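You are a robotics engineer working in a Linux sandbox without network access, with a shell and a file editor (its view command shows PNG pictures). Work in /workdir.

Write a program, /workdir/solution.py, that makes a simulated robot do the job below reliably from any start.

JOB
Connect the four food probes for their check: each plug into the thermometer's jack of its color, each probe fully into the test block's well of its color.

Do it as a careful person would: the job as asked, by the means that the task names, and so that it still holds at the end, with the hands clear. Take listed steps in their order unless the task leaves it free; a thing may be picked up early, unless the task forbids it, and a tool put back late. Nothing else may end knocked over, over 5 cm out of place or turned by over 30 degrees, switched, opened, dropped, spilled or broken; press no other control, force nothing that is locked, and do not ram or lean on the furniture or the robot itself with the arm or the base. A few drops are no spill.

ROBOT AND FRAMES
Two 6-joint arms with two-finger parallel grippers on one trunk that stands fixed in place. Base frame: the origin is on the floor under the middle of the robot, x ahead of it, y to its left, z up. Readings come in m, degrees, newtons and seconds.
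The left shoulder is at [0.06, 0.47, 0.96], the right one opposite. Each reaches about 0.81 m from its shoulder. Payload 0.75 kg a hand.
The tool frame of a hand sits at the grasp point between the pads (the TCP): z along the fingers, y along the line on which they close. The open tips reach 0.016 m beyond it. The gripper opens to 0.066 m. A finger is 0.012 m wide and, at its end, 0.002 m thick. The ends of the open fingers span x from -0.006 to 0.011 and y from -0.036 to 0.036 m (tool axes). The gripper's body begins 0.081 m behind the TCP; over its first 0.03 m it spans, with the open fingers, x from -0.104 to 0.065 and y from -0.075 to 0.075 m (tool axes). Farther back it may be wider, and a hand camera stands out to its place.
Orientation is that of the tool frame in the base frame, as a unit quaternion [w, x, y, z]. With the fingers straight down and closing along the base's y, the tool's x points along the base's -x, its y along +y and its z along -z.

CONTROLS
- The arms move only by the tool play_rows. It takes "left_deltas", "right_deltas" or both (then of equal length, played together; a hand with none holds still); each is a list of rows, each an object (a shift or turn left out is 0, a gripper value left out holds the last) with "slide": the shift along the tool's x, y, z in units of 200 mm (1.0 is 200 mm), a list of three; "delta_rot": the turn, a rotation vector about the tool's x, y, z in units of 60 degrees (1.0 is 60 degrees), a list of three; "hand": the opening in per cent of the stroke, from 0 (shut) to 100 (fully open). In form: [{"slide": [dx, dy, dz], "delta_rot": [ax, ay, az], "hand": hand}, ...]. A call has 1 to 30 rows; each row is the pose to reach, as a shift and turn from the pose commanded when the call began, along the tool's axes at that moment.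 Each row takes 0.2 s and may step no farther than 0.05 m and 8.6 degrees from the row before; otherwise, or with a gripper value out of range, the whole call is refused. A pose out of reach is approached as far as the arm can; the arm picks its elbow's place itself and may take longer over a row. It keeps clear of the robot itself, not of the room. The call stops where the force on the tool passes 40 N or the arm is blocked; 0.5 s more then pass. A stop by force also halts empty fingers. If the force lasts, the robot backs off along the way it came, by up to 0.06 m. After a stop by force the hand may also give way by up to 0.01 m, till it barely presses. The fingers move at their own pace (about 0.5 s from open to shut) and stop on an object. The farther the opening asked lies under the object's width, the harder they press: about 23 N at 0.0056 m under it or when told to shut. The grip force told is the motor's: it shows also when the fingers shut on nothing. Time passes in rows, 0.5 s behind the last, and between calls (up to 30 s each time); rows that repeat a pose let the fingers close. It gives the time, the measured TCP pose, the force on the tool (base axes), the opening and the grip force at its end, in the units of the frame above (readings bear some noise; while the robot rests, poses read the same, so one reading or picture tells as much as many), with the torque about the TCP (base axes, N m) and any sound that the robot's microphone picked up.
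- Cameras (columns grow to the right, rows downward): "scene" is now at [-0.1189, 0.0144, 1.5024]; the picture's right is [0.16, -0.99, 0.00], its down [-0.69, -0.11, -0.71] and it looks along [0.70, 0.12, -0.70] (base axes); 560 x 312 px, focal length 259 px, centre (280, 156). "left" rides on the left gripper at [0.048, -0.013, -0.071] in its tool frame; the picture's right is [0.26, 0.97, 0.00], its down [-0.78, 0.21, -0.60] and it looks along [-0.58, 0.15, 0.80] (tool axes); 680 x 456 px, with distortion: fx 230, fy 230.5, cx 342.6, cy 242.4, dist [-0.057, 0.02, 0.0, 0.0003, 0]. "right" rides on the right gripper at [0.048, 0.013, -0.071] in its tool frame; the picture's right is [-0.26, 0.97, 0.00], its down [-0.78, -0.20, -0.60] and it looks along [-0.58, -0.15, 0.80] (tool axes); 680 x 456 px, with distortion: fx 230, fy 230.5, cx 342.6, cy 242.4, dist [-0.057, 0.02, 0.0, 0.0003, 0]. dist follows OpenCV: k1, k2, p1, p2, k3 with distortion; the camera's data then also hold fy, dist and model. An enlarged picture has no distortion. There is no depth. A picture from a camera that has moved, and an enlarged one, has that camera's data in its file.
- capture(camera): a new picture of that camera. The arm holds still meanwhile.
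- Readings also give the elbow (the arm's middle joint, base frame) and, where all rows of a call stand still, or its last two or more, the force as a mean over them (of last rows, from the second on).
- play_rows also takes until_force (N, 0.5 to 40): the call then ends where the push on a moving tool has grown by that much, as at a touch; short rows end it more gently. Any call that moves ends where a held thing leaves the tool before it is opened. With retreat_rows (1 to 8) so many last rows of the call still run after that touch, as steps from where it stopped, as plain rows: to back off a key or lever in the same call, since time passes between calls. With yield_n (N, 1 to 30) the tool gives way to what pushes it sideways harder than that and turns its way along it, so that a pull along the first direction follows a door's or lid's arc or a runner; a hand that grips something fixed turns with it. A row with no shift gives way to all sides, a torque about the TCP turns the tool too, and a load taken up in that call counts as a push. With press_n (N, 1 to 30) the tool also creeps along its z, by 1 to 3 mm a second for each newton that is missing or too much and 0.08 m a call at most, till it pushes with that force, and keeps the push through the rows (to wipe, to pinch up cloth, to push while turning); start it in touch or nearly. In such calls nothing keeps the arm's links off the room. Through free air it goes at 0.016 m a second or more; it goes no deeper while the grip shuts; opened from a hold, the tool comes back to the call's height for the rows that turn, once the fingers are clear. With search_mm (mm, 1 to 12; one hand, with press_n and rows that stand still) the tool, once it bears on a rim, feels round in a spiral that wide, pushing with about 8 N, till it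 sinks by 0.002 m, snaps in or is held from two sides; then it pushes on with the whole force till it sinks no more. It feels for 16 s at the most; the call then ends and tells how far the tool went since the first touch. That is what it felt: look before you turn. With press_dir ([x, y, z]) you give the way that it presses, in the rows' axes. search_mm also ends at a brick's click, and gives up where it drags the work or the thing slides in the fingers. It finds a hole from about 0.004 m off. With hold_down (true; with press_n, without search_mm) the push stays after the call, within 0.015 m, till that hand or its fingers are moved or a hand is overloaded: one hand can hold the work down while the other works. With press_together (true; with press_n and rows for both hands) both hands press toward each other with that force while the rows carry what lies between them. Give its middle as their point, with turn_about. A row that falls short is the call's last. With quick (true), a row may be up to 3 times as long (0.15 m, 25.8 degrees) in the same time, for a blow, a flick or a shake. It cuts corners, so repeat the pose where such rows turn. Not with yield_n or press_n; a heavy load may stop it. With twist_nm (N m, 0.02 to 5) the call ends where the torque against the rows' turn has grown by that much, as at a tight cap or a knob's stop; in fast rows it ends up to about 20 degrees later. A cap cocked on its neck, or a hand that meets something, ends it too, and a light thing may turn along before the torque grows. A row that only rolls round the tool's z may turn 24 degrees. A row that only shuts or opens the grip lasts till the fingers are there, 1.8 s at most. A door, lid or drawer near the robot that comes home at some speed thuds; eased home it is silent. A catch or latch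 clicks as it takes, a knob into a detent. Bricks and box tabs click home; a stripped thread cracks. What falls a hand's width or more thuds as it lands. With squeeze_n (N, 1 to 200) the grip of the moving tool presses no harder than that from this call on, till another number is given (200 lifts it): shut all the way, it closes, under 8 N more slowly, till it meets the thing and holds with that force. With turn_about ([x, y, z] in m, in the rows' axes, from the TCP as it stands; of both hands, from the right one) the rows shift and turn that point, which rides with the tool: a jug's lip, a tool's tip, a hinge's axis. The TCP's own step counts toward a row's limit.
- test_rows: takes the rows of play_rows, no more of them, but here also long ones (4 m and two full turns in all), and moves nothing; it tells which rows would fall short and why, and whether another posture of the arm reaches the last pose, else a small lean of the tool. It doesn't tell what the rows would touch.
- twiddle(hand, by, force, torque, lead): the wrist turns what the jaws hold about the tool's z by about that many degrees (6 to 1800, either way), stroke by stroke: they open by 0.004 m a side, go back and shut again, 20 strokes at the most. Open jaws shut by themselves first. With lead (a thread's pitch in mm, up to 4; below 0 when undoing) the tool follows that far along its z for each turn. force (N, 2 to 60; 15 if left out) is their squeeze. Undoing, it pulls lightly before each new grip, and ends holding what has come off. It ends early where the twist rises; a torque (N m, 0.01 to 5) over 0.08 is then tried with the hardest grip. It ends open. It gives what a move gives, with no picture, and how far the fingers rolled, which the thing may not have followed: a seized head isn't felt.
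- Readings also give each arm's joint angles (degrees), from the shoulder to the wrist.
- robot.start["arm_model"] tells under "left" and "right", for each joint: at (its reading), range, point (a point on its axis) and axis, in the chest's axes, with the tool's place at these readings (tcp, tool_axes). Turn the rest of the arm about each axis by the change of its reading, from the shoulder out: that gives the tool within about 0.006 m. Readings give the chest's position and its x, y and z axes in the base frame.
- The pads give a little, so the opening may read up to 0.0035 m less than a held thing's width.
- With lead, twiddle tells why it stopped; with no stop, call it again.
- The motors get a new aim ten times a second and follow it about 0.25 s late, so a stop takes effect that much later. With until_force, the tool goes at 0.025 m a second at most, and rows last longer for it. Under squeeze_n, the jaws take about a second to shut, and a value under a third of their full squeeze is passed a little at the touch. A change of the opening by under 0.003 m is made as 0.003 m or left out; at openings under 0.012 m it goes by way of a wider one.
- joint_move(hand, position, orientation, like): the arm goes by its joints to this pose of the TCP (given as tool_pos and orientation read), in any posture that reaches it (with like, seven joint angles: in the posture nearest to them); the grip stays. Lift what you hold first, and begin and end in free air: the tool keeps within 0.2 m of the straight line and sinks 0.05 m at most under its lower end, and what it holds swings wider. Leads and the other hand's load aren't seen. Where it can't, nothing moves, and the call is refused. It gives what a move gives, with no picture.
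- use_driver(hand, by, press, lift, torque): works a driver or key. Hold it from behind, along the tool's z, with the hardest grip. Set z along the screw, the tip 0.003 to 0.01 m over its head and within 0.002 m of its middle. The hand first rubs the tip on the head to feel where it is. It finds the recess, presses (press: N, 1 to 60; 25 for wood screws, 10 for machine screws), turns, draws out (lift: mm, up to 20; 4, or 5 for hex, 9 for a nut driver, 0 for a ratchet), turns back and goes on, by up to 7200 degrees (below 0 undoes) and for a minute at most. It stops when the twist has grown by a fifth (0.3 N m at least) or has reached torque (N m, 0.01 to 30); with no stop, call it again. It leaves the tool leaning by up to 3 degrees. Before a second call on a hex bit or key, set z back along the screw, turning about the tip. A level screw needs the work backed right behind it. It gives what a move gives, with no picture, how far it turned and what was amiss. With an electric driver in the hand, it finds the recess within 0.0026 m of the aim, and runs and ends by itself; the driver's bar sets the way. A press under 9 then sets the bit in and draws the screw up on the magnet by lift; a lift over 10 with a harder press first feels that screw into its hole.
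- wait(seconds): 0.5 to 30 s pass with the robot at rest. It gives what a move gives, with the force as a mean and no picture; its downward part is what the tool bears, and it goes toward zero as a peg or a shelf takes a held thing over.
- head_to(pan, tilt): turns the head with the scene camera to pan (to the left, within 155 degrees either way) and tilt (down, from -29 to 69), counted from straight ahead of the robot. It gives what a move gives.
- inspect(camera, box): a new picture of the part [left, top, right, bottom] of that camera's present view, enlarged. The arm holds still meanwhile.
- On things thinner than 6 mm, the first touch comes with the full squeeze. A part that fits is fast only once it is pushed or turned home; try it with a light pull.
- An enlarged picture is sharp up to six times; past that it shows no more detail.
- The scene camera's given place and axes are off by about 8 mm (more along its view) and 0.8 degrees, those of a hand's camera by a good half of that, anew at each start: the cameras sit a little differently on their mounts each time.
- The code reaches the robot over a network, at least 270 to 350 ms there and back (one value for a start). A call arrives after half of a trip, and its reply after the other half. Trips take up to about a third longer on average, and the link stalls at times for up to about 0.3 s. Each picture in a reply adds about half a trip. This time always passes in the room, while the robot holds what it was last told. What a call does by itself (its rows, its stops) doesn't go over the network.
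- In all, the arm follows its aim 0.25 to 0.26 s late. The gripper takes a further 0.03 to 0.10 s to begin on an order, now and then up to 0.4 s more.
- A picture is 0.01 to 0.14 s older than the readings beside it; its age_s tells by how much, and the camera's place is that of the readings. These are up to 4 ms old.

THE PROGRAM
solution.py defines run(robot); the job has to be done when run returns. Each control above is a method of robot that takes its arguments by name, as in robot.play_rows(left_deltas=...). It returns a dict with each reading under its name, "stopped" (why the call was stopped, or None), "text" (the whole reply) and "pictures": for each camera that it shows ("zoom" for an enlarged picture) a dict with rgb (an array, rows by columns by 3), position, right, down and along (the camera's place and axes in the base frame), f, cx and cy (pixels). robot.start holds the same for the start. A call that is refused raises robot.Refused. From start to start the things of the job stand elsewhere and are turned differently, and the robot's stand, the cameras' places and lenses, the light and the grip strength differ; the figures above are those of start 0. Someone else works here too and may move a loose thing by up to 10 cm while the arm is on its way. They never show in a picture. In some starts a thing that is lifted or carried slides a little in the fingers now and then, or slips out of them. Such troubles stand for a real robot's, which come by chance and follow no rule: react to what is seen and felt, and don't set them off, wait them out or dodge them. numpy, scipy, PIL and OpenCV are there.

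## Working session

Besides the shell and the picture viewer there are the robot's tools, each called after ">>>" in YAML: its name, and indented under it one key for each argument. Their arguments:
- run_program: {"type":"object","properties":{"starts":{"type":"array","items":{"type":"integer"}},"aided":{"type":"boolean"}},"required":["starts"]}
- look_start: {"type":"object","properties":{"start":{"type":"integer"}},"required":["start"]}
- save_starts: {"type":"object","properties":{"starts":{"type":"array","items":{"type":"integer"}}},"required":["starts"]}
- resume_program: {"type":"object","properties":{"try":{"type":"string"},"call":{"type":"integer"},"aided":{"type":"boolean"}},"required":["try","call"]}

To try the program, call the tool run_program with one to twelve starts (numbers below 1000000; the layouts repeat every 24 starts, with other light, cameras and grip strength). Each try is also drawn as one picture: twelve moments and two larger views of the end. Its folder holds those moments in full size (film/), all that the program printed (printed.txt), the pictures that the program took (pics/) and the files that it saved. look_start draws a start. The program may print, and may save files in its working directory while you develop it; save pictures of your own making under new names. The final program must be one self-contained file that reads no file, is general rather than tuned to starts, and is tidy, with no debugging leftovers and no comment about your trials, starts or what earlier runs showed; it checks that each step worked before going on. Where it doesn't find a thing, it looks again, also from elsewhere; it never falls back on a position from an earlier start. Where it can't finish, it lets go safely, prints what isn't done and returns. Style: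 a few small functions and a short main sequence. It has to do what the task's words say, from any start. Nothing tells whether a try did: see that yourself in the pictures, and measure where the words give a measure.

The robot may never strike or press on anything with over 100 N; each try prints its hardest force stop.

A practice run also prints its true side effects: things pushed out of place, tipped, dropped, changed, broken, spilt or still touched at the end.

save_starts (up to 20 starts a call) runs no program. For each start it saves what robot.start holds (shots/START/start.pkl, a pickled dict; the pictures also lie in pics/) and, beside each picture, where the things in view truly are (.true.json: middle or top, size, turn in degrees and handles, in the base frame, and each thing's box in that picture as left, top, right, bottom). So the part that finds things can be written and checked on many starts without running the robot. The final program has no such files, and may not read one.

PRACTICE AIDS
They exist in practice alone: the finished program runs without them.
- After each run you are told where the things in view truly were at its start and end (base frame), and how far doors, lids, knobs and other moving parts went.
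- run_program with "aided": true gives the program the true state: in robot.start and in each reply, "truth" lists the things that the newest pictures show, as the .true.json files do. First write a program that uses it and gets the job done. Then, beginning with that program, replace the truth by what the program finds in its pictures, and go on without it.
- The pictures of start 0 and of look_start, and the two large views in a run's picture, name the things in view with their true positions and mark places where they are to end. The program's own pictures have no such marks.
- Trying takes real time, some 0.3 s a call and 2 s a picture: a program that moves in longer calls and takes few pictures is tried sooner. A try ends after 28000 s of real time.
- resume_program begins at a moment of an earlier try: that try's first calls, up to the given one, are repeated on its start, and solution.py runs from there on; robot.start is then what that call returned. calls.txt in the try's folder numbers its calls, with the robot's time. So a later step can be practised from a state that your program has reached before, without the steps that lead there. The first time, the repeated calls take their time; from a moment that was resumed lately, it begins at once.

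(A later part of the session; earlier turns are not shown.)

```bash
cd /workdir && ls && wc -l src/* solution.py && cat build.sh release.sh
```

```text
an1.py
an10.py
an11.py
an12.py
an2.py
an3.py
an4.py
an5.py
an6.py
an7.py
an8.py
an9.py
build.sh
dev
hook.pkl
lg.py
m.py
mkr.sh
mkx.sh
mont.py
o1.txt
o2.txt
ov.py
pics
release.sh
release040.py
release048.py
runs
rv.py
shots
show.py
sm.py
solution.py
src
src020
src021
src024
src026
src033
src037
src040
src047
start0
t1.py
t10.py
t11.py
t12.py
t13.py
t14.py
t15.py
t16.py
t17.py
t18.py
t19.py
t2.py
t20.py
t21.py
t22.py
t23.py
t24.py
t25.py
t26.py
t27.py
t28.py
t29.py
t3.py
t30.py
t31.py
t32.py
t33.py
t34.py
t35.py
t36.py
t37.py
t38.py
t39.py
t4.py
t40.py
t41.py
t42.py
t5.py
t6.py
t7.py
t8.py
t9.py
t_box.py
t_cal.py
t_cmp.py
t_cr.py
t_hook.py
t_hook2.py
t_lag.py
t_txt.py
vw.py
zs.py
   253 src/a_vision.py
   113 src/b_things.py
   236 src/c_arm.py
   104 src/d_survey.py
   427 src/e_job.py
    99 src/f_main.py
    29 src/z_dev.py
  1201 solution.py
  2462 total
#!/bin/bash
cd /workdir; cat src/[a-y]_*.py $1 src/z_dev.py > solution.py; python3 -c "import ast;ast.parse(open('solution.py').read())"
#!/bin/bash
cd /workdir; cat src/[a-y]_*.py | grep -v '# DEV$' > ${1:-solution.py}; python3 -c "import ast;ast.parse(open('${1:-solution.py}').read())"
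```

```bash
cd /workdir && sed -n 1,420p solution.py
```

```text
"""Connects four food probes: each plug into the thermometer, each probe into the test block.

The head camera finds the boxes and the loose ends of the leads. A hand then takes one end,
measures with its own camera how it holds it, lines it up with its socket and pushes till it snaps.
"""
import contextlib
import copy
import itertools

import cv2
import numpy as np
from scipy.spatial.transform import Rotation

COLOURS = ("green", "red", "blue", "yellow")
X, Y, Z = np.eye(3)


class Trouble(Exception):
    """A step did not work."""


# Poses, as 4 x 4 matrices


def unit(v):
    return v / np.linalg.norm(v, axis=-1, keepdims=True)


def frame(turn=(0, 0, 0), shift=(0, 0, 0)):
    """A pose from a rotation (matrix or vector) and a place."""
    pose, turn = np.eye(4), np.asarray(turn, float)
    pose[:3, :3] = turn if turn.ndim == 2 else Rotation.from_rotvec(turn).as_matrix()
    pose[:3, 3] = shift
    return pose


def inv(pose):
    return frame(pose[:3, :3].T, -pose[:3, :3].T @ pose[:3, 3])


def apply(pose, points):
    return np.asarray(points) @ pose[:3, :3].T + pose[:3, 3]


def twist(pose):
    """Shift and rotation vector of a pose."""
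    return np.r_[pose[:3, 3], Rotation.from_matrix(pose[:3, :3]).as_rotvec()]


def moved(pose, shift):
    return frame(shift=shift) @ pose


def turned(pose, turn, pivot=None):
    pivot = pose[:3, 3] if pivot is None else pivot
    return frame(turn, pivot) @ moved(pose, -pivot)


def heading(pose):
    return np.arctan2(pose[1, 0], pose[0, 0])


def levelled(pose):
    return frame(Z * heading(pose), pose[:3, 3])


def turns(pose, span, step):
    """The pose, turned about the upright by up to so many degrees either way."""
    return [turned(pose, Z * np.radians(angle)) for angle in np.arange(-span, span + step / 2, step)]


def grid(*axes):
    return np.array(list(itertools.product(*axes)), float)


# Pictures


def ramp(v, low, high):
    return np.clip((v - low) / (high - low), 0, 1)


class View:
    """A picture without distortion, with its camera."""

    def __init__(self, pic):
        axes = np.c_[pic["right"], pic["down"], pic["along"]]
        self.pose = frame(Rotation.from_matrix(axes).as_matrix(), pic["position"])
        self.f, self.centre = pic["f"], np.array([pic["cx"], pic["cy"]]) - 0.5
        rgb = np.asarray(pic["rgb"], np.float32)
        self.rgb = cv2.GaussianBlur(rgb, (0, 0), 0.8)
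        self.light = cv2.GaussianBlur((rgb / 255) ** 1.6, (0, 0), 0.8)
        self.size = np.array(rgb.shape[1::-1])
        self.clear = np.ones(rgb.shape[:2], np.float32)
        self.masks = {}

    @property
    def eye(self):
        return self.pose[:3, 3]

    def project(self, points):
        q = apply(inv(self.pose), points)
        return self.centre + self.f * q[..., :2] / np.maximum(q[..., 2:], 1e-3)

    def at_height(self, pixels, height):
        """Where the rays of these pixels meet a level plane."""
        flat = (np.asarray(pixels) - self.centre) / self.f
        rays = np.concatenate([flat, np.ones_like(flat[..., :1])], -1) @ self.pose[:3, :3].T
        return self.eye + rays * (height - self.eye[2]) / rays[..., 2:]

    def without(self, solids):
        """The same view, blind where these convex solids stand in it."""
        view = copy.copy(self)
        view.clear = self.clear.copy()
        for corners in solids:
            hull = cv2.convexHull(self.project(corners).clip(-3e4, 3e4).round().astype(np.int32))
            cv2.fillConvexPoly(view.clear, hull, 0)
        return view

    def mask(self, what):
        """How much each pixel looks like one of the colours, any of them, or a dark thing, from 0 to 1."""
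        if what not in self.masks:
            r, g, b = np.moveaxis(self.rgb, -1, 0)
            top = self.rgb.max(-1) + 12
            self.masks[what] = {
                "red": lambda: ramp((r - g - 1.5 * np.abs(g - b)) / top, 0.15, 0.35),
                "yellow": lambda: ramp((np.minimum(r, g) - b - 2 * np.maximum(g - r, 0)) / top, 0.29, 0.41),
                "green": lambda: ramp((g - np.maximum(r, b)) / top, 0.05, 0.2),
                "blue": lambda: ramp((b - 0.5 * (r + g)) / top, 0.1, 0.28),
                "any": lambda: np.max([self.mask(colour) for colour in COLOURS], 0),
                "dark": lambda: 1 - ramp(np.log(top), np.log(40), np.log(160)),
            }[what]().astype(np.float32)
        return self.masks[what]

    def uncovered(self, colour):
        """The same view, with a colour filled in where leads of other colours lie over it."""
        view = copy.copy(self)
        others = np.max([self.mask(other) for other in COLOURS if other != colour], 0)
        cover = cv2.dilate(np.uint8(others > 0.4), np.ones((3, 3), np.uint8), iterations=2)
        filled = cv2.inpaint(np.uint8(255 * self.mask(colour)), cover, 3, cv2.INPAINT_TELEA)
        view.masks = {**self.masks, colour: np.maximum(self.mask(colour), filled / np.float32(255))}
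        return view

    def sample(self, image, pixels):
        """The image's values at a table of pixels; 0 outside it."""
        pixels = np.asarray(pixels, np.float32)
        return cv2.remap(image, pixels[..., 0], pixels[..., 1], cv2.INTER_LINEAR)

    def shows(self, what, points, hidden=0.3):
        """How much of a colour is seen at each of these points."""
        pixels = self.project(np.reshape(points, (-1, np.shape(points)[-2], 3)))
        clear = self.sample(self.clear, pixels)
        return clear * self.sample(self.mask(what), pixels) + (1 - clear) * hidden


def seek(view, marks, guesses, span, step):
    """Slides a model from each guess to where its marks match the picture best.

    marks lists (colour, points, weight). Gives the pose and its score, 1 being a full match.
    """
    line = np.arange(-span, span + step / 2, step)
    shifts, best, top = grid(line, line, [0])[:, None], None, -np.inf
    for guess in guesses:
        score = sum(weight * view.shows(what, apply(guess, points) + shifts).mean(1) for what, points, weight in marks)
        if score.max() > top:
            best, top = moved(guess, shifts[score.argmax(), 0]), score.max()
    return best, top


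def find_edges(view, pixels, normals, what, reach):
    """For each outline point, how far along its normal the colour ends, and how plainly."""
    steps = np.arange(-reach - 4, reach + 5)
    lines = pixels[:, None] + normals[:, None] * steps[:, None]
    rgb, inside, clear = (view.sample(image, lines) for image in (view.light, view.mask(what), view.clear))
    slope = np.linalg.norm(rgb[:, 5:-3] - rgb[:, 3:-5], axis=-1) / (rgb.max((1, 2))[:, None] + 0.02)
    drop = np.maximum(inside[:, :-8] + inside[:, 1:-7] - inside[:, 7:-1] - inside[:, 8:], 0) / 2
    drop *= clear[:, :-8] * clear[:, 8:]
    score = slope * drop * np.exp(-0.7 * (steps[4:-4] / reach) ** 2)
    best, row = score.argmax(1).clip(1, 2 * reach - 1), np.arange(len(score))
    a, b, c = (slope[row, best + i] for i in (-1, 0, 1))
    fine = np.clip((c - a) / (2 * np.maximum(2 * b - a - c, 1e-6)), -0.7, 0.7)
    return best - reach + fine, ramp(drop[row, best], 0.05, 0.4) * ramp(b, 0.01, 0.06), clear[:, reach + 4]


def fit_once(view, outline, guess, spread, reaches):
    pose = guess
    for reach in reaches:
        camera, found = inv(pose) @ view.pose, []
        for what, points, outs in outline(camera[:3, 3]):
            if len(points):
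                normals = outs @ camera[:3, :2]
                gain = view.f / ((points - camera[:3, 3]) @ camera[:3, 2]) / np.linalg.norm(normals, axis=1)
                edges = find_edges(view, view.project(apply(pose, points)), unit(normals), what, reach)
                found.append((gain[:, None] * np.c_[outs, np.cross(points, outs)], *edges))
        rows, gaps, plain, in_sight = (np.concatenate(column) for column in zip(*found))
        step, off = np.zeros(6), twist(inv(guess) @ pose)
        for scale in (0.6, 0.4, 0.3, 0.22, 0.22):
            w = plain / (1 + ((gaps - rows @ step) / (scale * reach + 0.2)) ** 2) ** 2 / (1 + 0.3 * reach) ** 2
            step = np.linalg.solve((rows.T * w) @ rows + np.diag(spread ** -2), (rows.T * w) @ gaps - off / spread ** 2)
        pose = pose @ frame(step[3:], step[:3])
    hits = np.sum((plain > 0.3) / (1 + ((gaps - rows @ step) / 1.5) ** 4))
    return pose, hits / max(in_sight.sum(), 60), hits


def fit(view, outline, guesses, shift, turn, reaches=(20, 12, 7, 4, 3, 3)):
    """Moves a model from each guess till its outline lies on the picture's edges.

    outline(eye) lists (colour, points, outward normals) in the model's frame; shift and turn say how
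    unsure the guesses are. Gives the best pose and the share of the outline in sight that was found.
    """
    spread = np.r_[np.ones(3) * shift, np.ones(3) * turn]
    return max((fit_once(view, outline, guess, spread, reaches) for guess in guesses), key=lambda one: one[2])[:2]


def along_sight(view, pose, depths):
    return [moved(pose, unit(pose[:3, 3] - view.eye) * depth) for depth in depths]


def rim_outline(corners, eye, step, closed=True):
    """Points along a chain of corners, with the outward normals as seen from the eye."""
    a, b = (corners, np.roll(corners, -1, 0)) if closed else (corners[:-1], corners[1:])
    counts = np.maximum(np.linalg.norm(b - a, axis=1) // step, 1).astype(int)
    share = np.concatenate([0.07 + 0.86 * (np.arange(n) + 0.5) / n for n in counts])[:, None]
    a, b = np.repeat(a, counts, 0), np.repeat(b, counts, 0)
    points = a + share * (b - a)
    outs = unit(np.cross(b - a, points - eye))
    return points, outs * np.sign(np.sum(outs * (points - corners.mean(0)), 1))[:, None]


def bar_outline(half, radius, eye, step=0.0007):
    """The same for the silhouette of a bar with rounded edges."""
    half, points, outs = np.subtract(half, radius), [], []
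    for signs in grid(*[(-1, 0, 1)] * 3):
        if np.all(signs):
            p = signs * half
            across, a = unit(np.cross(p - eye, X)), np.arange(0, 2 * np.pi, 0.15)[:, None]
            out = np.cos(a) * across + np.sin(a) * np.cross(unit(p - eye), across)
        elif np.count_nonzero(signs) == 2:
            along = 1 - np.abs(signs)
            p = signs * half + np.outer(np.arange(-half @ along, half @ along, step), along)
            out = unit(np.cross(along, p - eye))
            out = out * np.sign(out @ signs)[:, None]
        else:
            continue
        rim = np.all(out * signs >= 0, 1)
        points.append((p + radius * out)[rim])
        outs.append(out[rim])
    return np.vstack(points), np.vstack(outs)


def ring(radius, n):
    a = np.arange(n) * 2 * np.pi / n
    return radius * np.c_[0 * a, np.cos(a), np.sin(a)]


# The things of the job

COUNTER = 0.91


class End:
    """A plug or probe. Its frame lies in the middle of its body, with x along the pin."""

    SIZES = {"plug": (0.028, 0.013, 0.014), "probe": (0.050, 0.014, 0.045)}
    GRIPS = {"plug": (-0.005, -0.001, -0.008), "probe": (-0.005, 0.007, -0.016, 0.001, -0.011)}
    EDGE, PIN_RADIUS = 0.00175, 0.0017

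    def __init__(self, kind, colour):
        self.kind, self.colour, self.name = kind, colour, f"{colour} {kind}"
        self.length, self.width, self.pin = self.SIZES[kind]
        front, half = self.length / 2, self.width / 2
        self.opening = self.width + 0.011
        self.tip, self.home = X * (front + self.pin), frame(shift=-X * front)
        self.body = grid((-front - 0.008, front + 0.001), *[(-half - 0.001, half + 0.001)] * 2)
        self.needle = grid((front, self.tip[0] + 0.001), *[(-0.002, 0.002)] * 2)
        along, sides = np.linspace(-front + 0.001, front - 0.001, 8), np.linspace(-0.011, 0.011, 7)
        self.marks = [(colour, points, weight) for points, weight in (
            (grid(along, *[(0.002 - half, half - 0.002)] * 2), 0.8),
            (grid(-front - np.array([0.005, 0.009, 0.013, 0.017]), [0], [-0.001]), 0.2),
            (grid(along, (-0.016, 0.016), [0]), -0.3),
            (grid(front + np.array([0.008, 0.012, 0.016]), sides, [0]), -0.5),
            (grid(-front - np.array([0.011, 0.016]), (-0.007, 0.007), [0]), -0.2))]
        self.box, self.pose, self.failures = None, None, 0
        self.mistaken = False  # it was not where the head saw it
        self.caught = True  # its lead may run under its box: every look so far showed it at the box's side
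        self.short = None  # how far it has yet to go, once its pin is in the socket
        self.force = 0  # the thrust at which it snapped in; 0 till it has

    @property
    def socket(self):
        return self.box.pose @ frame(shift=self.box.places[self.colour])

    def hinders(self, other):
        """Whether this end's pin lies where the fingers would close on another end."""
        if self is other or self.short is not None or self.pose is None or other.pose is None:
            return False
        pin = apply(inv(other.pose) @ self.pose, np.linspace(X * self.length / 2, self.tip, 10))
        return bool(np.all(np.abs(pin + 0.005 * X)[:, :2] < (0.008, 0.018), 1).any())

    def outline(self, eye):
        return [(self.colour, *bar_outline(np.array([self.length, self.width, self.width]) / 2, self.EDGE, eye))]

    def pin_outline(self, eye):
        """The sides of the pin, as far as they show beyond the body."""
        across = unit(np.cross(X, self.tip - eye))
        axis = self.tip - np.outer(np.arange(0.002, self.pin, 0.0005), X)
        outs = np.repeat([across, -across], len(axis), 0)
        points = np.vstack([axis, axis]) + self.PIN_RADIUS * outs
        height = points[:, 2] + (eye[2] - points[:, 2]) * (points[:, 0] - self.length / 2) / (points[:, 0] - eye[0])
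        seen = height > self.width / 2 + 0.001
        return points[seen], outs[seen]

    def outline_before(self, socket):
        """The outline, and the pin where it shows against the coloured disc of a socket at this pose."""
        def outline(eye):
            points, outs = self.pin_outline(eye)
            near, far = apply(inv(socket), points), apply(inv(socket), eye)
            radius = np.linalg.norm(near + (far - near) * near[:, :1] / (near[:, :1] - far[0]), axis=1)
            seen = (radius > 0.004) & (radius < 0.011) & (near[:, 0] < 0)
            return self.outline(eye) + [(self.colour, points[seen], -outs[seen])]
        return outline


class Box:
    """The thermometer or the test block. Its frame lies amid the row of sockets, with x into the box."""

    PITCH, DISC, HEIGHT = 0.036, 0.01204, 0.03
    LABEL = np.array([[0.00535, -0.01373], [0.02185, -0.01373], [0.02185, 0.01373], [0.00535, 0.01373]])
    LABEL = np.c_[LABEL, np.full(4, 0.02613)]
    SPOTS = np.vstack([ring(0.008, 8), grid((0.009, 0.018), (-0.01, -0.004, 0.004, 0.01), [0.02613])])
    PLACES = np.outer(np.array([1.5, 0.5, -0.5, -1.5]) * PITCH, Y)
    GAPS = grid([0], np.arange(-2, 3) * PITCH, (-0.006, 0.006, 0.019))
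    FLANKS = grid(np.arange(-0.004, 0.04, 0.001), (-0.1, -0.091, 0.091, 0.1), [-0.028])
    CORNERS = grid((-0.002, 0.08), (-0.087, 0.087), (-0.027, 0.028))

    def __init__(self, order, pose):
        self.places, self.pose, self.free = dict(zip(order, self.PLACES)), pose, list(order)

    @classmethod
    def marks_of(cls, colour):
        return [(colour, cls.SPOTS, 1), (colour, ring(0.016, 8), -0.4)]

    def marks(self):
        return [(colour, points + at, weight / len(COLOURS))
                for colour, at in self.places.items() for _, points, weight in self.marks_of(colour)]

    def outline(self, origin=np.zeros(3)):
        """The rims of the coloured labels, and of the discs round the free sockets."""
        rims = [(colour, self.LABEL + at - origin) for colour, at in self.places.items()]
        rims += [(colour, ring(self.DISC, 72) + self.places[colour] - origin) for colour in self.free]
        return lambda eye: [(colour, *rim_outline(rim, eye, 0.001)) for colour, rim in rims]


def finger_outline(gap):
    """The silhouette of the open fingertips, in the tool's frame."""
    tip = np.array([[0.0083, 0.0075, 0.001], [0.005, 0.0015, 0.016], [0.005, 0, 0.016],
                    [-0.005, 0, 0.016], [-0.0076, 0, 0.001]]) + Y * gap / 2
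    return lambda eye: [("dark", *rim_outline(tip * [1, side, 1], eye, 0.0005, closed=False)) for side in (-1, 1)]


def finger_solids(gap):
    """The corners of the fingers, in the tool's frame."""
    pad = np.array([[-0.0053, -0.0002, 0.0163], [0.0053, -0.0002, 0.0163], [0.0175, 0.0057, -0.04],
                    [0.022, 0.0085, -0.058], [-0.019, 0.0066, -0.06]])
    back = pad + np.outer([0.002, 0.002, 0.025, 0.028, 0.028], Y)
    return [(np.vstack([pad, back]) + Y * gap / 2) * [1, side, 1] for side in (-1, 1)]


# The arms

DOWN = np.diag([-1.0, 1.0, -1.0])
ARM, HAND = 0.606, 0.2
LEAD = 0.068  # how far a call may leave the aim ahead of the tool, so that the robot keeps it
OPEN, FINGERTIP = 0.066, np.array([-0.005, 0, 0.016])
JOINTS, STIFFNESS = [0, 1, 3, 4, 5, 6], (80, 260, 260, 80, 160, 11)


def path(start, goal, step):
    """Poses that lead straight from start to goal."""
    shift, turn = goal[:3, 3] - start[:3, 3], twist(goal @ inv(start))[3:]
    n = int(max(1, np.ceil(np.linalg.norm(shift) / step), np.ceil(np.linalg.norm(turn) / np.radians(7.5))))
    return [moved(turned(start, turn * i / n), shift * i / n) for i in range(1, n + 1)]


class Arm:
    """One arm: its readings, the pose it was last told (aim) and its camera."""

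    def __init__(self, robot, name):
        self.robot, self.name = robot, name
        self.side = 1 if name == "left" else -1
        self.shoulder = np.array([0.06, 0.47 * self.side, 0.96])
        self.offset, self.skew = np.zeros(3), np.eye(3)
        self.read(robot.start)
        self.aim = self.pose
        self.camera = View(robot.start["pictures"][name])
        self.mount = self.given_mount = inv(self.pose) @ self.camera.pose
        model = robot.start["arm_model"][name]
        self.zero, self.axes = np.radians(model["at"])[JOINTS], unit(np.array(model["axis"])[JOINTS])
        self.pivots = np.array(model["point"])[JOINTS] + robot.start["chest position"]
        self.hold, self.calibrated, self.partner = None, False, None

    def read(self, reply):
        w, x, y, z = reply[self.name + "_orientation"]
        turn = Rotation.from_quat([x, y, z, w]).as_matrix()
        self.pose = self.corrected(frame(turn, reply[self.name + "_tool_pos"]))
        self.force = np.array(reply.get(self.name + "_mean force", reply[self.name + "_ft_force"]))
        self.angles = np.radians(reply[self.name + "_joint angles"])[JOINTS]
        self.gap = reply[self.name + "_finger_gap"]
        self.heard = str(reply.get("heard", ""))

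    def corrected(self, pose):
        return frame(self.skew @ pose[:3, :3], pose[:3, 3] + self.offset)

    def as_read(self, pose):
        return frame(self.skew.T @ pose[:3, :3], pose[:3, 3] - self.offset)

    def correct(self, pose):
        """Takes this to be the tool's true pose, and corrects all further readings alike."""
        reading, aim = self.as_read(self.pose), self.as_read(self.aim)
        self.offset, self.skew = pose[:3, 3] - reading[:3, 3], pose[:3, :3] @ reading[:3, :3].T
```

```bash
cd /workdir && sed -n 420,720p solution.py
```

```text
        self.offset, self.skew = pose[:3, 3] - reading[:3, 3], pose[:3, :3] @ reading[:3, :3].T
        self.pose, self.aim = pose, self.corrected(aim)

    def posture(self, pose):
        """For a pose of the tool: the way from shoulder to wrist, and the wrist's bend and roll in degrees."""
        pose = self.as_read(pose)
        way = apply(pose, -HAND * Z) - self.shoulder
        length = np.linalg.norm(way)
        slope = np.arcsin(way[2] / length) - np.arccos(min(length / ARM, 1))
        forearm = (np.cos(slope) * unit(way * [1, 1, 0]) + np.sin(slope) * Z) @ pose[:3, :3]
        return way, np.degrees(np.arccos(forearm[2])), np.degrees(np.arctan2(forearm[1], -forearm[0]))

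    def spare(self, pose):
        """How much reach is left at a pose; below 0 where the arm can't take it."""
        way, bend, roll = self.posture(pose)
        return min(ARM - np.linalg.norm(way), (126 - bend) * 0.003, (175 - abs(roll)) * 0.003)

    def drawn_in(self, pose, spare):
        """The pose, shifted toward the shoulder if it leaves less reach than this."""
        way = self.posture(pose)[0]
        flat = np.linalg.norm(way[:2])
        return moved(pose, way * [1, 1, 0] * min(0, np.sqrt((ARM - spare) ** 2 - way[2] ** 2) / flat - 1))

    def leaning(self, aim, force):
        """The aim at which the soft joints push with this force where they would else come to rest."""
        motion, give = np.eye(4), np.eye(4)
        for axis, pivot, angle, stiffness in zip(self.axes, self.pivots, self.angles - self.zero, STIFFNESS):
            way, at = motion[:3, :3] @ axis, apply(motion, pivot) + self.offset
            give = give @ turned(np.eye(4), way * (np.cross(way, self.pose[:3, 3] - at) @ force) / stiffness, at)
            motion = motion @ turned(np.eye(4), axis * angle, pivot)
        return give @ aim

    def play(self, poses, gap=None, thrust=False):
        """Moves through these poses. Only a thrust may be stopped on the way."""
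        for first in range(0, len(poses), 30):
            aims = [self.drawn_in(pose, 0.002) for pose in poses[first:first + 30]]
            steps = [twist(inv(self.as_read(self.aim)) @ self.as_read(aim)) for aim in aims]
            grip = {} if gap is None else {"hand": float(100 * gap / OPEN)}
            rows = [{"slide": (step[:3] / 0.2).tolist(), "delta_rot": (np.degrees(step[3:]) / 60).tolist(), **grip}
                    for step in steps]
            try:
                reply = self.robot.play_rows(**{self.name + "_deltas": rows}, quick=thrust)
            except self.robot.Refused as refusal:
                raise Trouble(refusal) from refusal
            self.read(reply)
            self.aim = self.pose if reply["stopped"] else aims[-1]
            if f"({self.partner.name} hand)" in str(reply["stopped"]):
                self.partner.read(reply)
                self.partner.aim = self.partner.pose
            if self.hold is not None and self.gap < 0.008:
                self.hold = None
                raise Trouble("it slipped out of the fingers")
            if reply["stopped"] and not thrust:
                raise Trouble(reply["stopped"])

    def go(self, *goals, step=0.035, gap=None):
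        legs = zip((self.aim, *goals), goals)
        self.play([pose for start, goal in legs for pose in path(start, goal, step)], gap)

    def travel(self, goal, gap=None):
        """A long move, which turns the wrist the way round that its joint allows."""
        via = []
        if abs(self.posture(self.aim)[2] - self.posture(goal)[2]) > 160:
            middle = (self.aim[:3, 3] + goal[:3, 3]) / 2
            out = middle - self.shoulder
            via = [turned(frame(DOWN, middle), Z * np.arctan2(out[1], out[0]))]
        self.go(*via, self.drawn_in(goal, 0.008), gap=gap)

    @property
    def lag(self):
        return self.aim @ inv(self.pose)

    def distance_to(self, pose):
        return np.linalg.norm((pose - self.pose)[:3, 3])

    def settle(self, goal, within):
        """Goes to a pose and makes up for the joints' lag, unless the tool comes to bear on something."""
        for _ in range(4):
            self.go(self.lag @ goal, step=0.008)
            if np.all(np.abs((inv(goal) @ self.pose)[:3, 3]) < within) or self.force[2] > 8:
                return

    def close_in(self, aim, way):
        """Comes up to an aim along a fixed way, so that the joints lag as they did the last time."""
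        back = moved(aim, -0.028 * way)
        self.play(path(self.aim, back, 0.02) + [back] + path(back, aim, 0.006))

    def set_gap(self, gap):
        self.play([self.aim] * 3, gap)

    def park(self):
        """Moves out of the way. If it comes to rest far off, the robot's aim is taken anew from the readings."""
        spot = frame(DOWN, [0.25, 0.52 * self.side, 1.15])
        if np.abs(self.aim - spot).max() > 1e-3:
            self.travel(spot)
        if self.distance_to(self.aim) > 0.025:
            self.aim = self.pose
            self.travel(spot)

    def look(self, points, margin):
        """An enlarged picture of the hand's camera that shows these points."""
        camera = self.camera
        camera.pose = self.pose @ self.mount
        pixels = np.clip(camera.project(points), 0, camera.size)
        half = camera.size / 2 * np.clip(np.max((np.ptp(pixels, axis=0) + 2 * margin) / camera.size), 1 / 6, 1)
        middle = np.clip((pixels.max(0) + pixels.min(0)) / 2, half, camera.size - half)
        box = np.r_[middle - half, middle + half].round().tolist()
        view = View(self.robot.inspect(camera=self.name, box=box)["pictures"]["zoom"])
        self.pose = self.corrected(view.pose @ inv(self.given_mount))
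        view.pose = self.pose @ self.mount
        return view

    def fingers(self):
        """The fingers as solids, the one nearer to the camera first."""
        return [apply(self.pose, solid) for solid in finger_solids(self.gap)][::self.side]

    def find_fingertips(self):
        """Learns where the camera truly sits, from the open fingertips. Tells whether it saw them."""
        view = self.look(apply(self.pose, grid([0], (-0.035, 0.035), [0.014])), 45)
        view.pose, outline = self.mount, finger_outline(self.gap)
        marks = [("dark", points - side * 0.0007 * outs, side)
                 for _, points, outs in outline(view.eye) for side in (-1, 1)]
        guesses = [frame(shift=unit(0.016 * Z - view.eye) * depth) for depth in np.arange(-0.012, 0.013, 0.003)]
        pose, _ = seek(view, marks, guesses, 0.02, 0.0008)
        pose, share = fit(view, outline, [pose], 0.005, 0.01, (14, 10, 6, 4, 3, 3))
        if share > 0.5:
            self.mount, self.calibrated = inv(pose) @ self.mount, True
        return self.calibrated


class Push:
    """A straight push, which starts from where the arm rests."""

    def __init__(self, arm, way):
        self.arm, self.way = arm, way
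        self.aim, self.start, self.idle = arm.aim, arm.pose[:3, 3], arm.force
        self.gone, self.snapped, self.astray = 0, False, False

    def ahead(self, step, force):
        return self.arm.leaning(moved(self.aim, self.way * (self.gone + step)), self.way * force)

    def play(self, poses, thrust=False):
        """Gives how much farther these poses took the tool."""
        self.arm.play(poses, thrust=thrust)
        shift = self.arm.pose[:3, 3] - self.start
        before, self.gone = self.gone, shift @ self.way
        self.astray = np.linalg.norm(shift - self.gone * self.way) > 0.006
        self.snapped |= "snap" in self.arm.heard
        return self.gone - before

    def on(self, distance, force, step):
        """Pushes on in steps till it has gone that far, is held up against that force or hears a snap."""
        load = lean = 0
        while self.gone < distance and max(load, lean - 6) < force and not self.snapped:
            aim = self.ahead(step, lean)
            if self.arm.distance_to(aim) > LEAD:
                return
            gain = self.play(path(self.arm.aim, aim, 0.008))
            load = max((self.idle - self.arm.force) @ self.way, 0)
            lean = load if gain > step / 3 else lean + 2.5

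    def thrust(self, force):
        """A short, firm push that ends in a light one. Gives how much farther it took the tool."""
        rise = [self.ahead(0.004, lean) for lean in np.linspace(8, force, 2 + force // 18)]
        return self.play(path(self.arm.aim, rise[0], 0.04) + rise[1:] + rise[-1:] + rise[::-1], thrust=True)

    def home(self, distance, most=55):
        """Thrusts, more firmly after each that gains little, till it hears the snap. Gives the last force."""
        force = 15
        while self.gone < distance and force <= min(most, 55) and not (self.snapped or self.astray):
            if self.thrust(force) < 0.003 and not self.snapped:
                force += 5
        return force

    def ease(self):
        """Stays where it has got to, without pushing."""
        self.arm.go(moved(self.aim, self.arm.pose[:3, 3] - self.start), step=0.01)


# The survey from the head


def take_overview(robot, pan):
    """Two enlarged pictures of the counter from the head camera, joined side by side."""
    robot.head_to(pan=pan, tilt=46)
    whole = View(robot.capture(camera="scene")["pictures"]["scene"])
    pixels = whole.project(grid((0.21, 0.69), (-0.58, 0.58), [COUNTER]))
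    low, high = pixels.min(0), pixels.max(0)
    size = whole.size * min(np.max((high - low) / whole.size / [2, 1]), 0.5)
    left, top = np.clip((low + high) / 2 - size * [1, 0.5], 0, whole.size - size * [2, 1])
    tiles = [robot.inspect(camera="scene", box=[float(v) for v in (x, top, x + size[0], top + size[1])])
             for x in (left, left + size[0])]
    tiles = [tile["pictures"]["zoom"] for tile in tiles]
    return View({**tiles[0], "rgb": np.hstack([tile["rgb"] for tile in tiles])})


def blobs(view, what, size, count):
    """The pixels where a patch of a colour stands out from what is round it, the plainest first."""
    amount = cv2.blur(view.mask(what) * view.clear, size) - cv2.blur(view.mask(what), (45, 45))
    for _ in range(count):
        _, top, _, pixel = cv2.minMaxLoc(amount)
        if top > 0.2:
            yield pixel
        cv2.ellipse(amount, (pixel, (2.5 * size[0], 2.5 * size[1]), 0), 0, -1)


def find_boxes(view, most_yaw):
    """The dark thermometer and the light block, by the kind of end that they take, with their order of colours."""
    marks = [("any", np.vstack([Box.SPOTS + at for at in Box.PLACES]), 1), ("any", Box.GAPS, -0.6)]
    guesses = [frame(Z * np.radians(yaw), [0.44, y, COUNTER + Box.HEIGHT])
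               for yaw in range(-most_yaw, most_yaw + 1, 8) for y in np.arange(-0.375, 0.4, 0.25)]
    boxes = []
    for _ in range(2):
        pose, _ = seek(view, marks, guesses, 0.13, 0.005)
        pose, _ = seek(view, marks, turns(pose, 6, 2), 0.005, 0.001)
        seen = {colour: view.shows(colour, apply(pose, Box.SPOTS + Box.PLACES[:, None])).mean(1) for colour in COLOURS}
        order = max(itertools.permutations(COLOURS), key=lambda one: sum(seen[c][i] for i, c in enumerate(one)))
        box = Box(order, pose)
        pose, _ = fit(view, box.outline(), [pose], [0.004, 0.004, 1e-5], [1e-4, 1e-4, 0.1], (4, 3, 3))
        pose = box.pose = levelled(pose)
        if min(seen[colour][i] for i, colour in enumerate(order)) < 0.3:
            return None
        boxes.append((np.median(view.shows("dark", apply(pose, Box.GAPS))), box))
        view = view.without([apply(pose, Box.CORNERS)])
    boxes.sort(key=lambda pair: pair[0])
    return {"probe": boxes[0][1], "plug": boxes[1][1]}


def check_sockets(view, ends, boxes):
    """Sees whether the ends that were put in their sockets are still there."""
    middle = grid((-0.012, -0.008, -0.004), (-0.003, 0.003), [0])
    for end in ends:
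        end.box, end.pose = boxes[end.kind], None
        if end.short is not None:
            pose = end.socket @ end.home @ frame(shift=-X * end.short)
            _, score = seek(view, [(end.colour, middle, 1)], [pose], 0.004, 0.002)
            if score > 0.5:
                end.pose = pose
                end.box.free.remove(end.colour)
            else:
                end.short = None


def find_end(view, end):
    """Where a loose end fits the picture best, and by how much the fit is better than it has to be."""
    height = COUNTER + end.width / 2
    spots = [view.at_height(pixel, height) for pixel in blobs(view, end.colour, (11, 9), 8)]
    guesses = [frame(Z * np.radians(yaw), spot) for spot in spots for yaw in range(0, 360, 15)]
    if not guesses:
        return None, 0
    pose, _ = seek(view, end.marks, guesses, 0.018, 0.003)
    pose, score = seek(view, end.marks, turns(pose, 12, 3), 0.004, 0.001)
    return pose, score - 0.68 + 0.03 * end.failures


def find_in_turn(view, ends):
    """Finds ends one after the other, each where no earlier one lies. Gives their poses and total merit."""
    poses, total = {}, 0
    for end in ends:
        pose, merit = find_end(view, end)
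        if merit > 0:
            poses[end], total = pose, total + merit
            view = view.without([apply(pose, end.body)])
    return poses, total


def find_ends(view, ends):
    """Looks before the boxes for the ends whose place is not known."""
    boxes = {end.box for end in ends}
    back = max(box.pose[0, 3] for box in boxes) + 0.08
    view = view.without([apply(box.pose, Box.CORNERS) for box in boxes] + [grid((back, 2), (-2, 2), [COUNTER])]
                        + [apply(end.pose, end.body) for end in ends if end.pose is not None])
    for colour in COLOURS:
        orders = itertools.permutations(end for end in ends if end.colour == colour and end.pose is None)
        bare = view.uncovered(colour)
        poses, _ = max((find_in_turn(bare, order) for order in orders), key=lambda one: one[1])
        for end, pose in poses.items():
            end.pose = pose


# Choosing a hand and its tilt

TOO_FAR = 120


def grasp(end, pitch, at=-0.005):
    """The tool's pose in the frame of an end, leaning back by pitch, with the fingertips just over the counter."""
    pitch = np.radians(pitch)
    beyond = (end.width / 2 - 0.0015 - 0.005 * abs(np.sin(pitch))) / np.cos(pitch)
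    return frame(-Y * pitch, X * at) @ frame(DOWN, Z * (0.016 - beyond))


def sidestep(end, boxes):
    """The turn about a loose end's pin that keeps the fingers' backs off a box close behind it."""
    places = [apply(inv(box.pose), end.pose[:3, 3]) for box in boxes]
    room = min((-x for x, y, _ in places if abs(y) < 0.11), default=1)
    roll = np.radians(22) * ramp(-room, -0.048, -0.026) * end.pose[0, 1]
    return frame(X * roll, Z * abs(roll) * end.opening / 3)


def best_roll(arm, end, hold):
```

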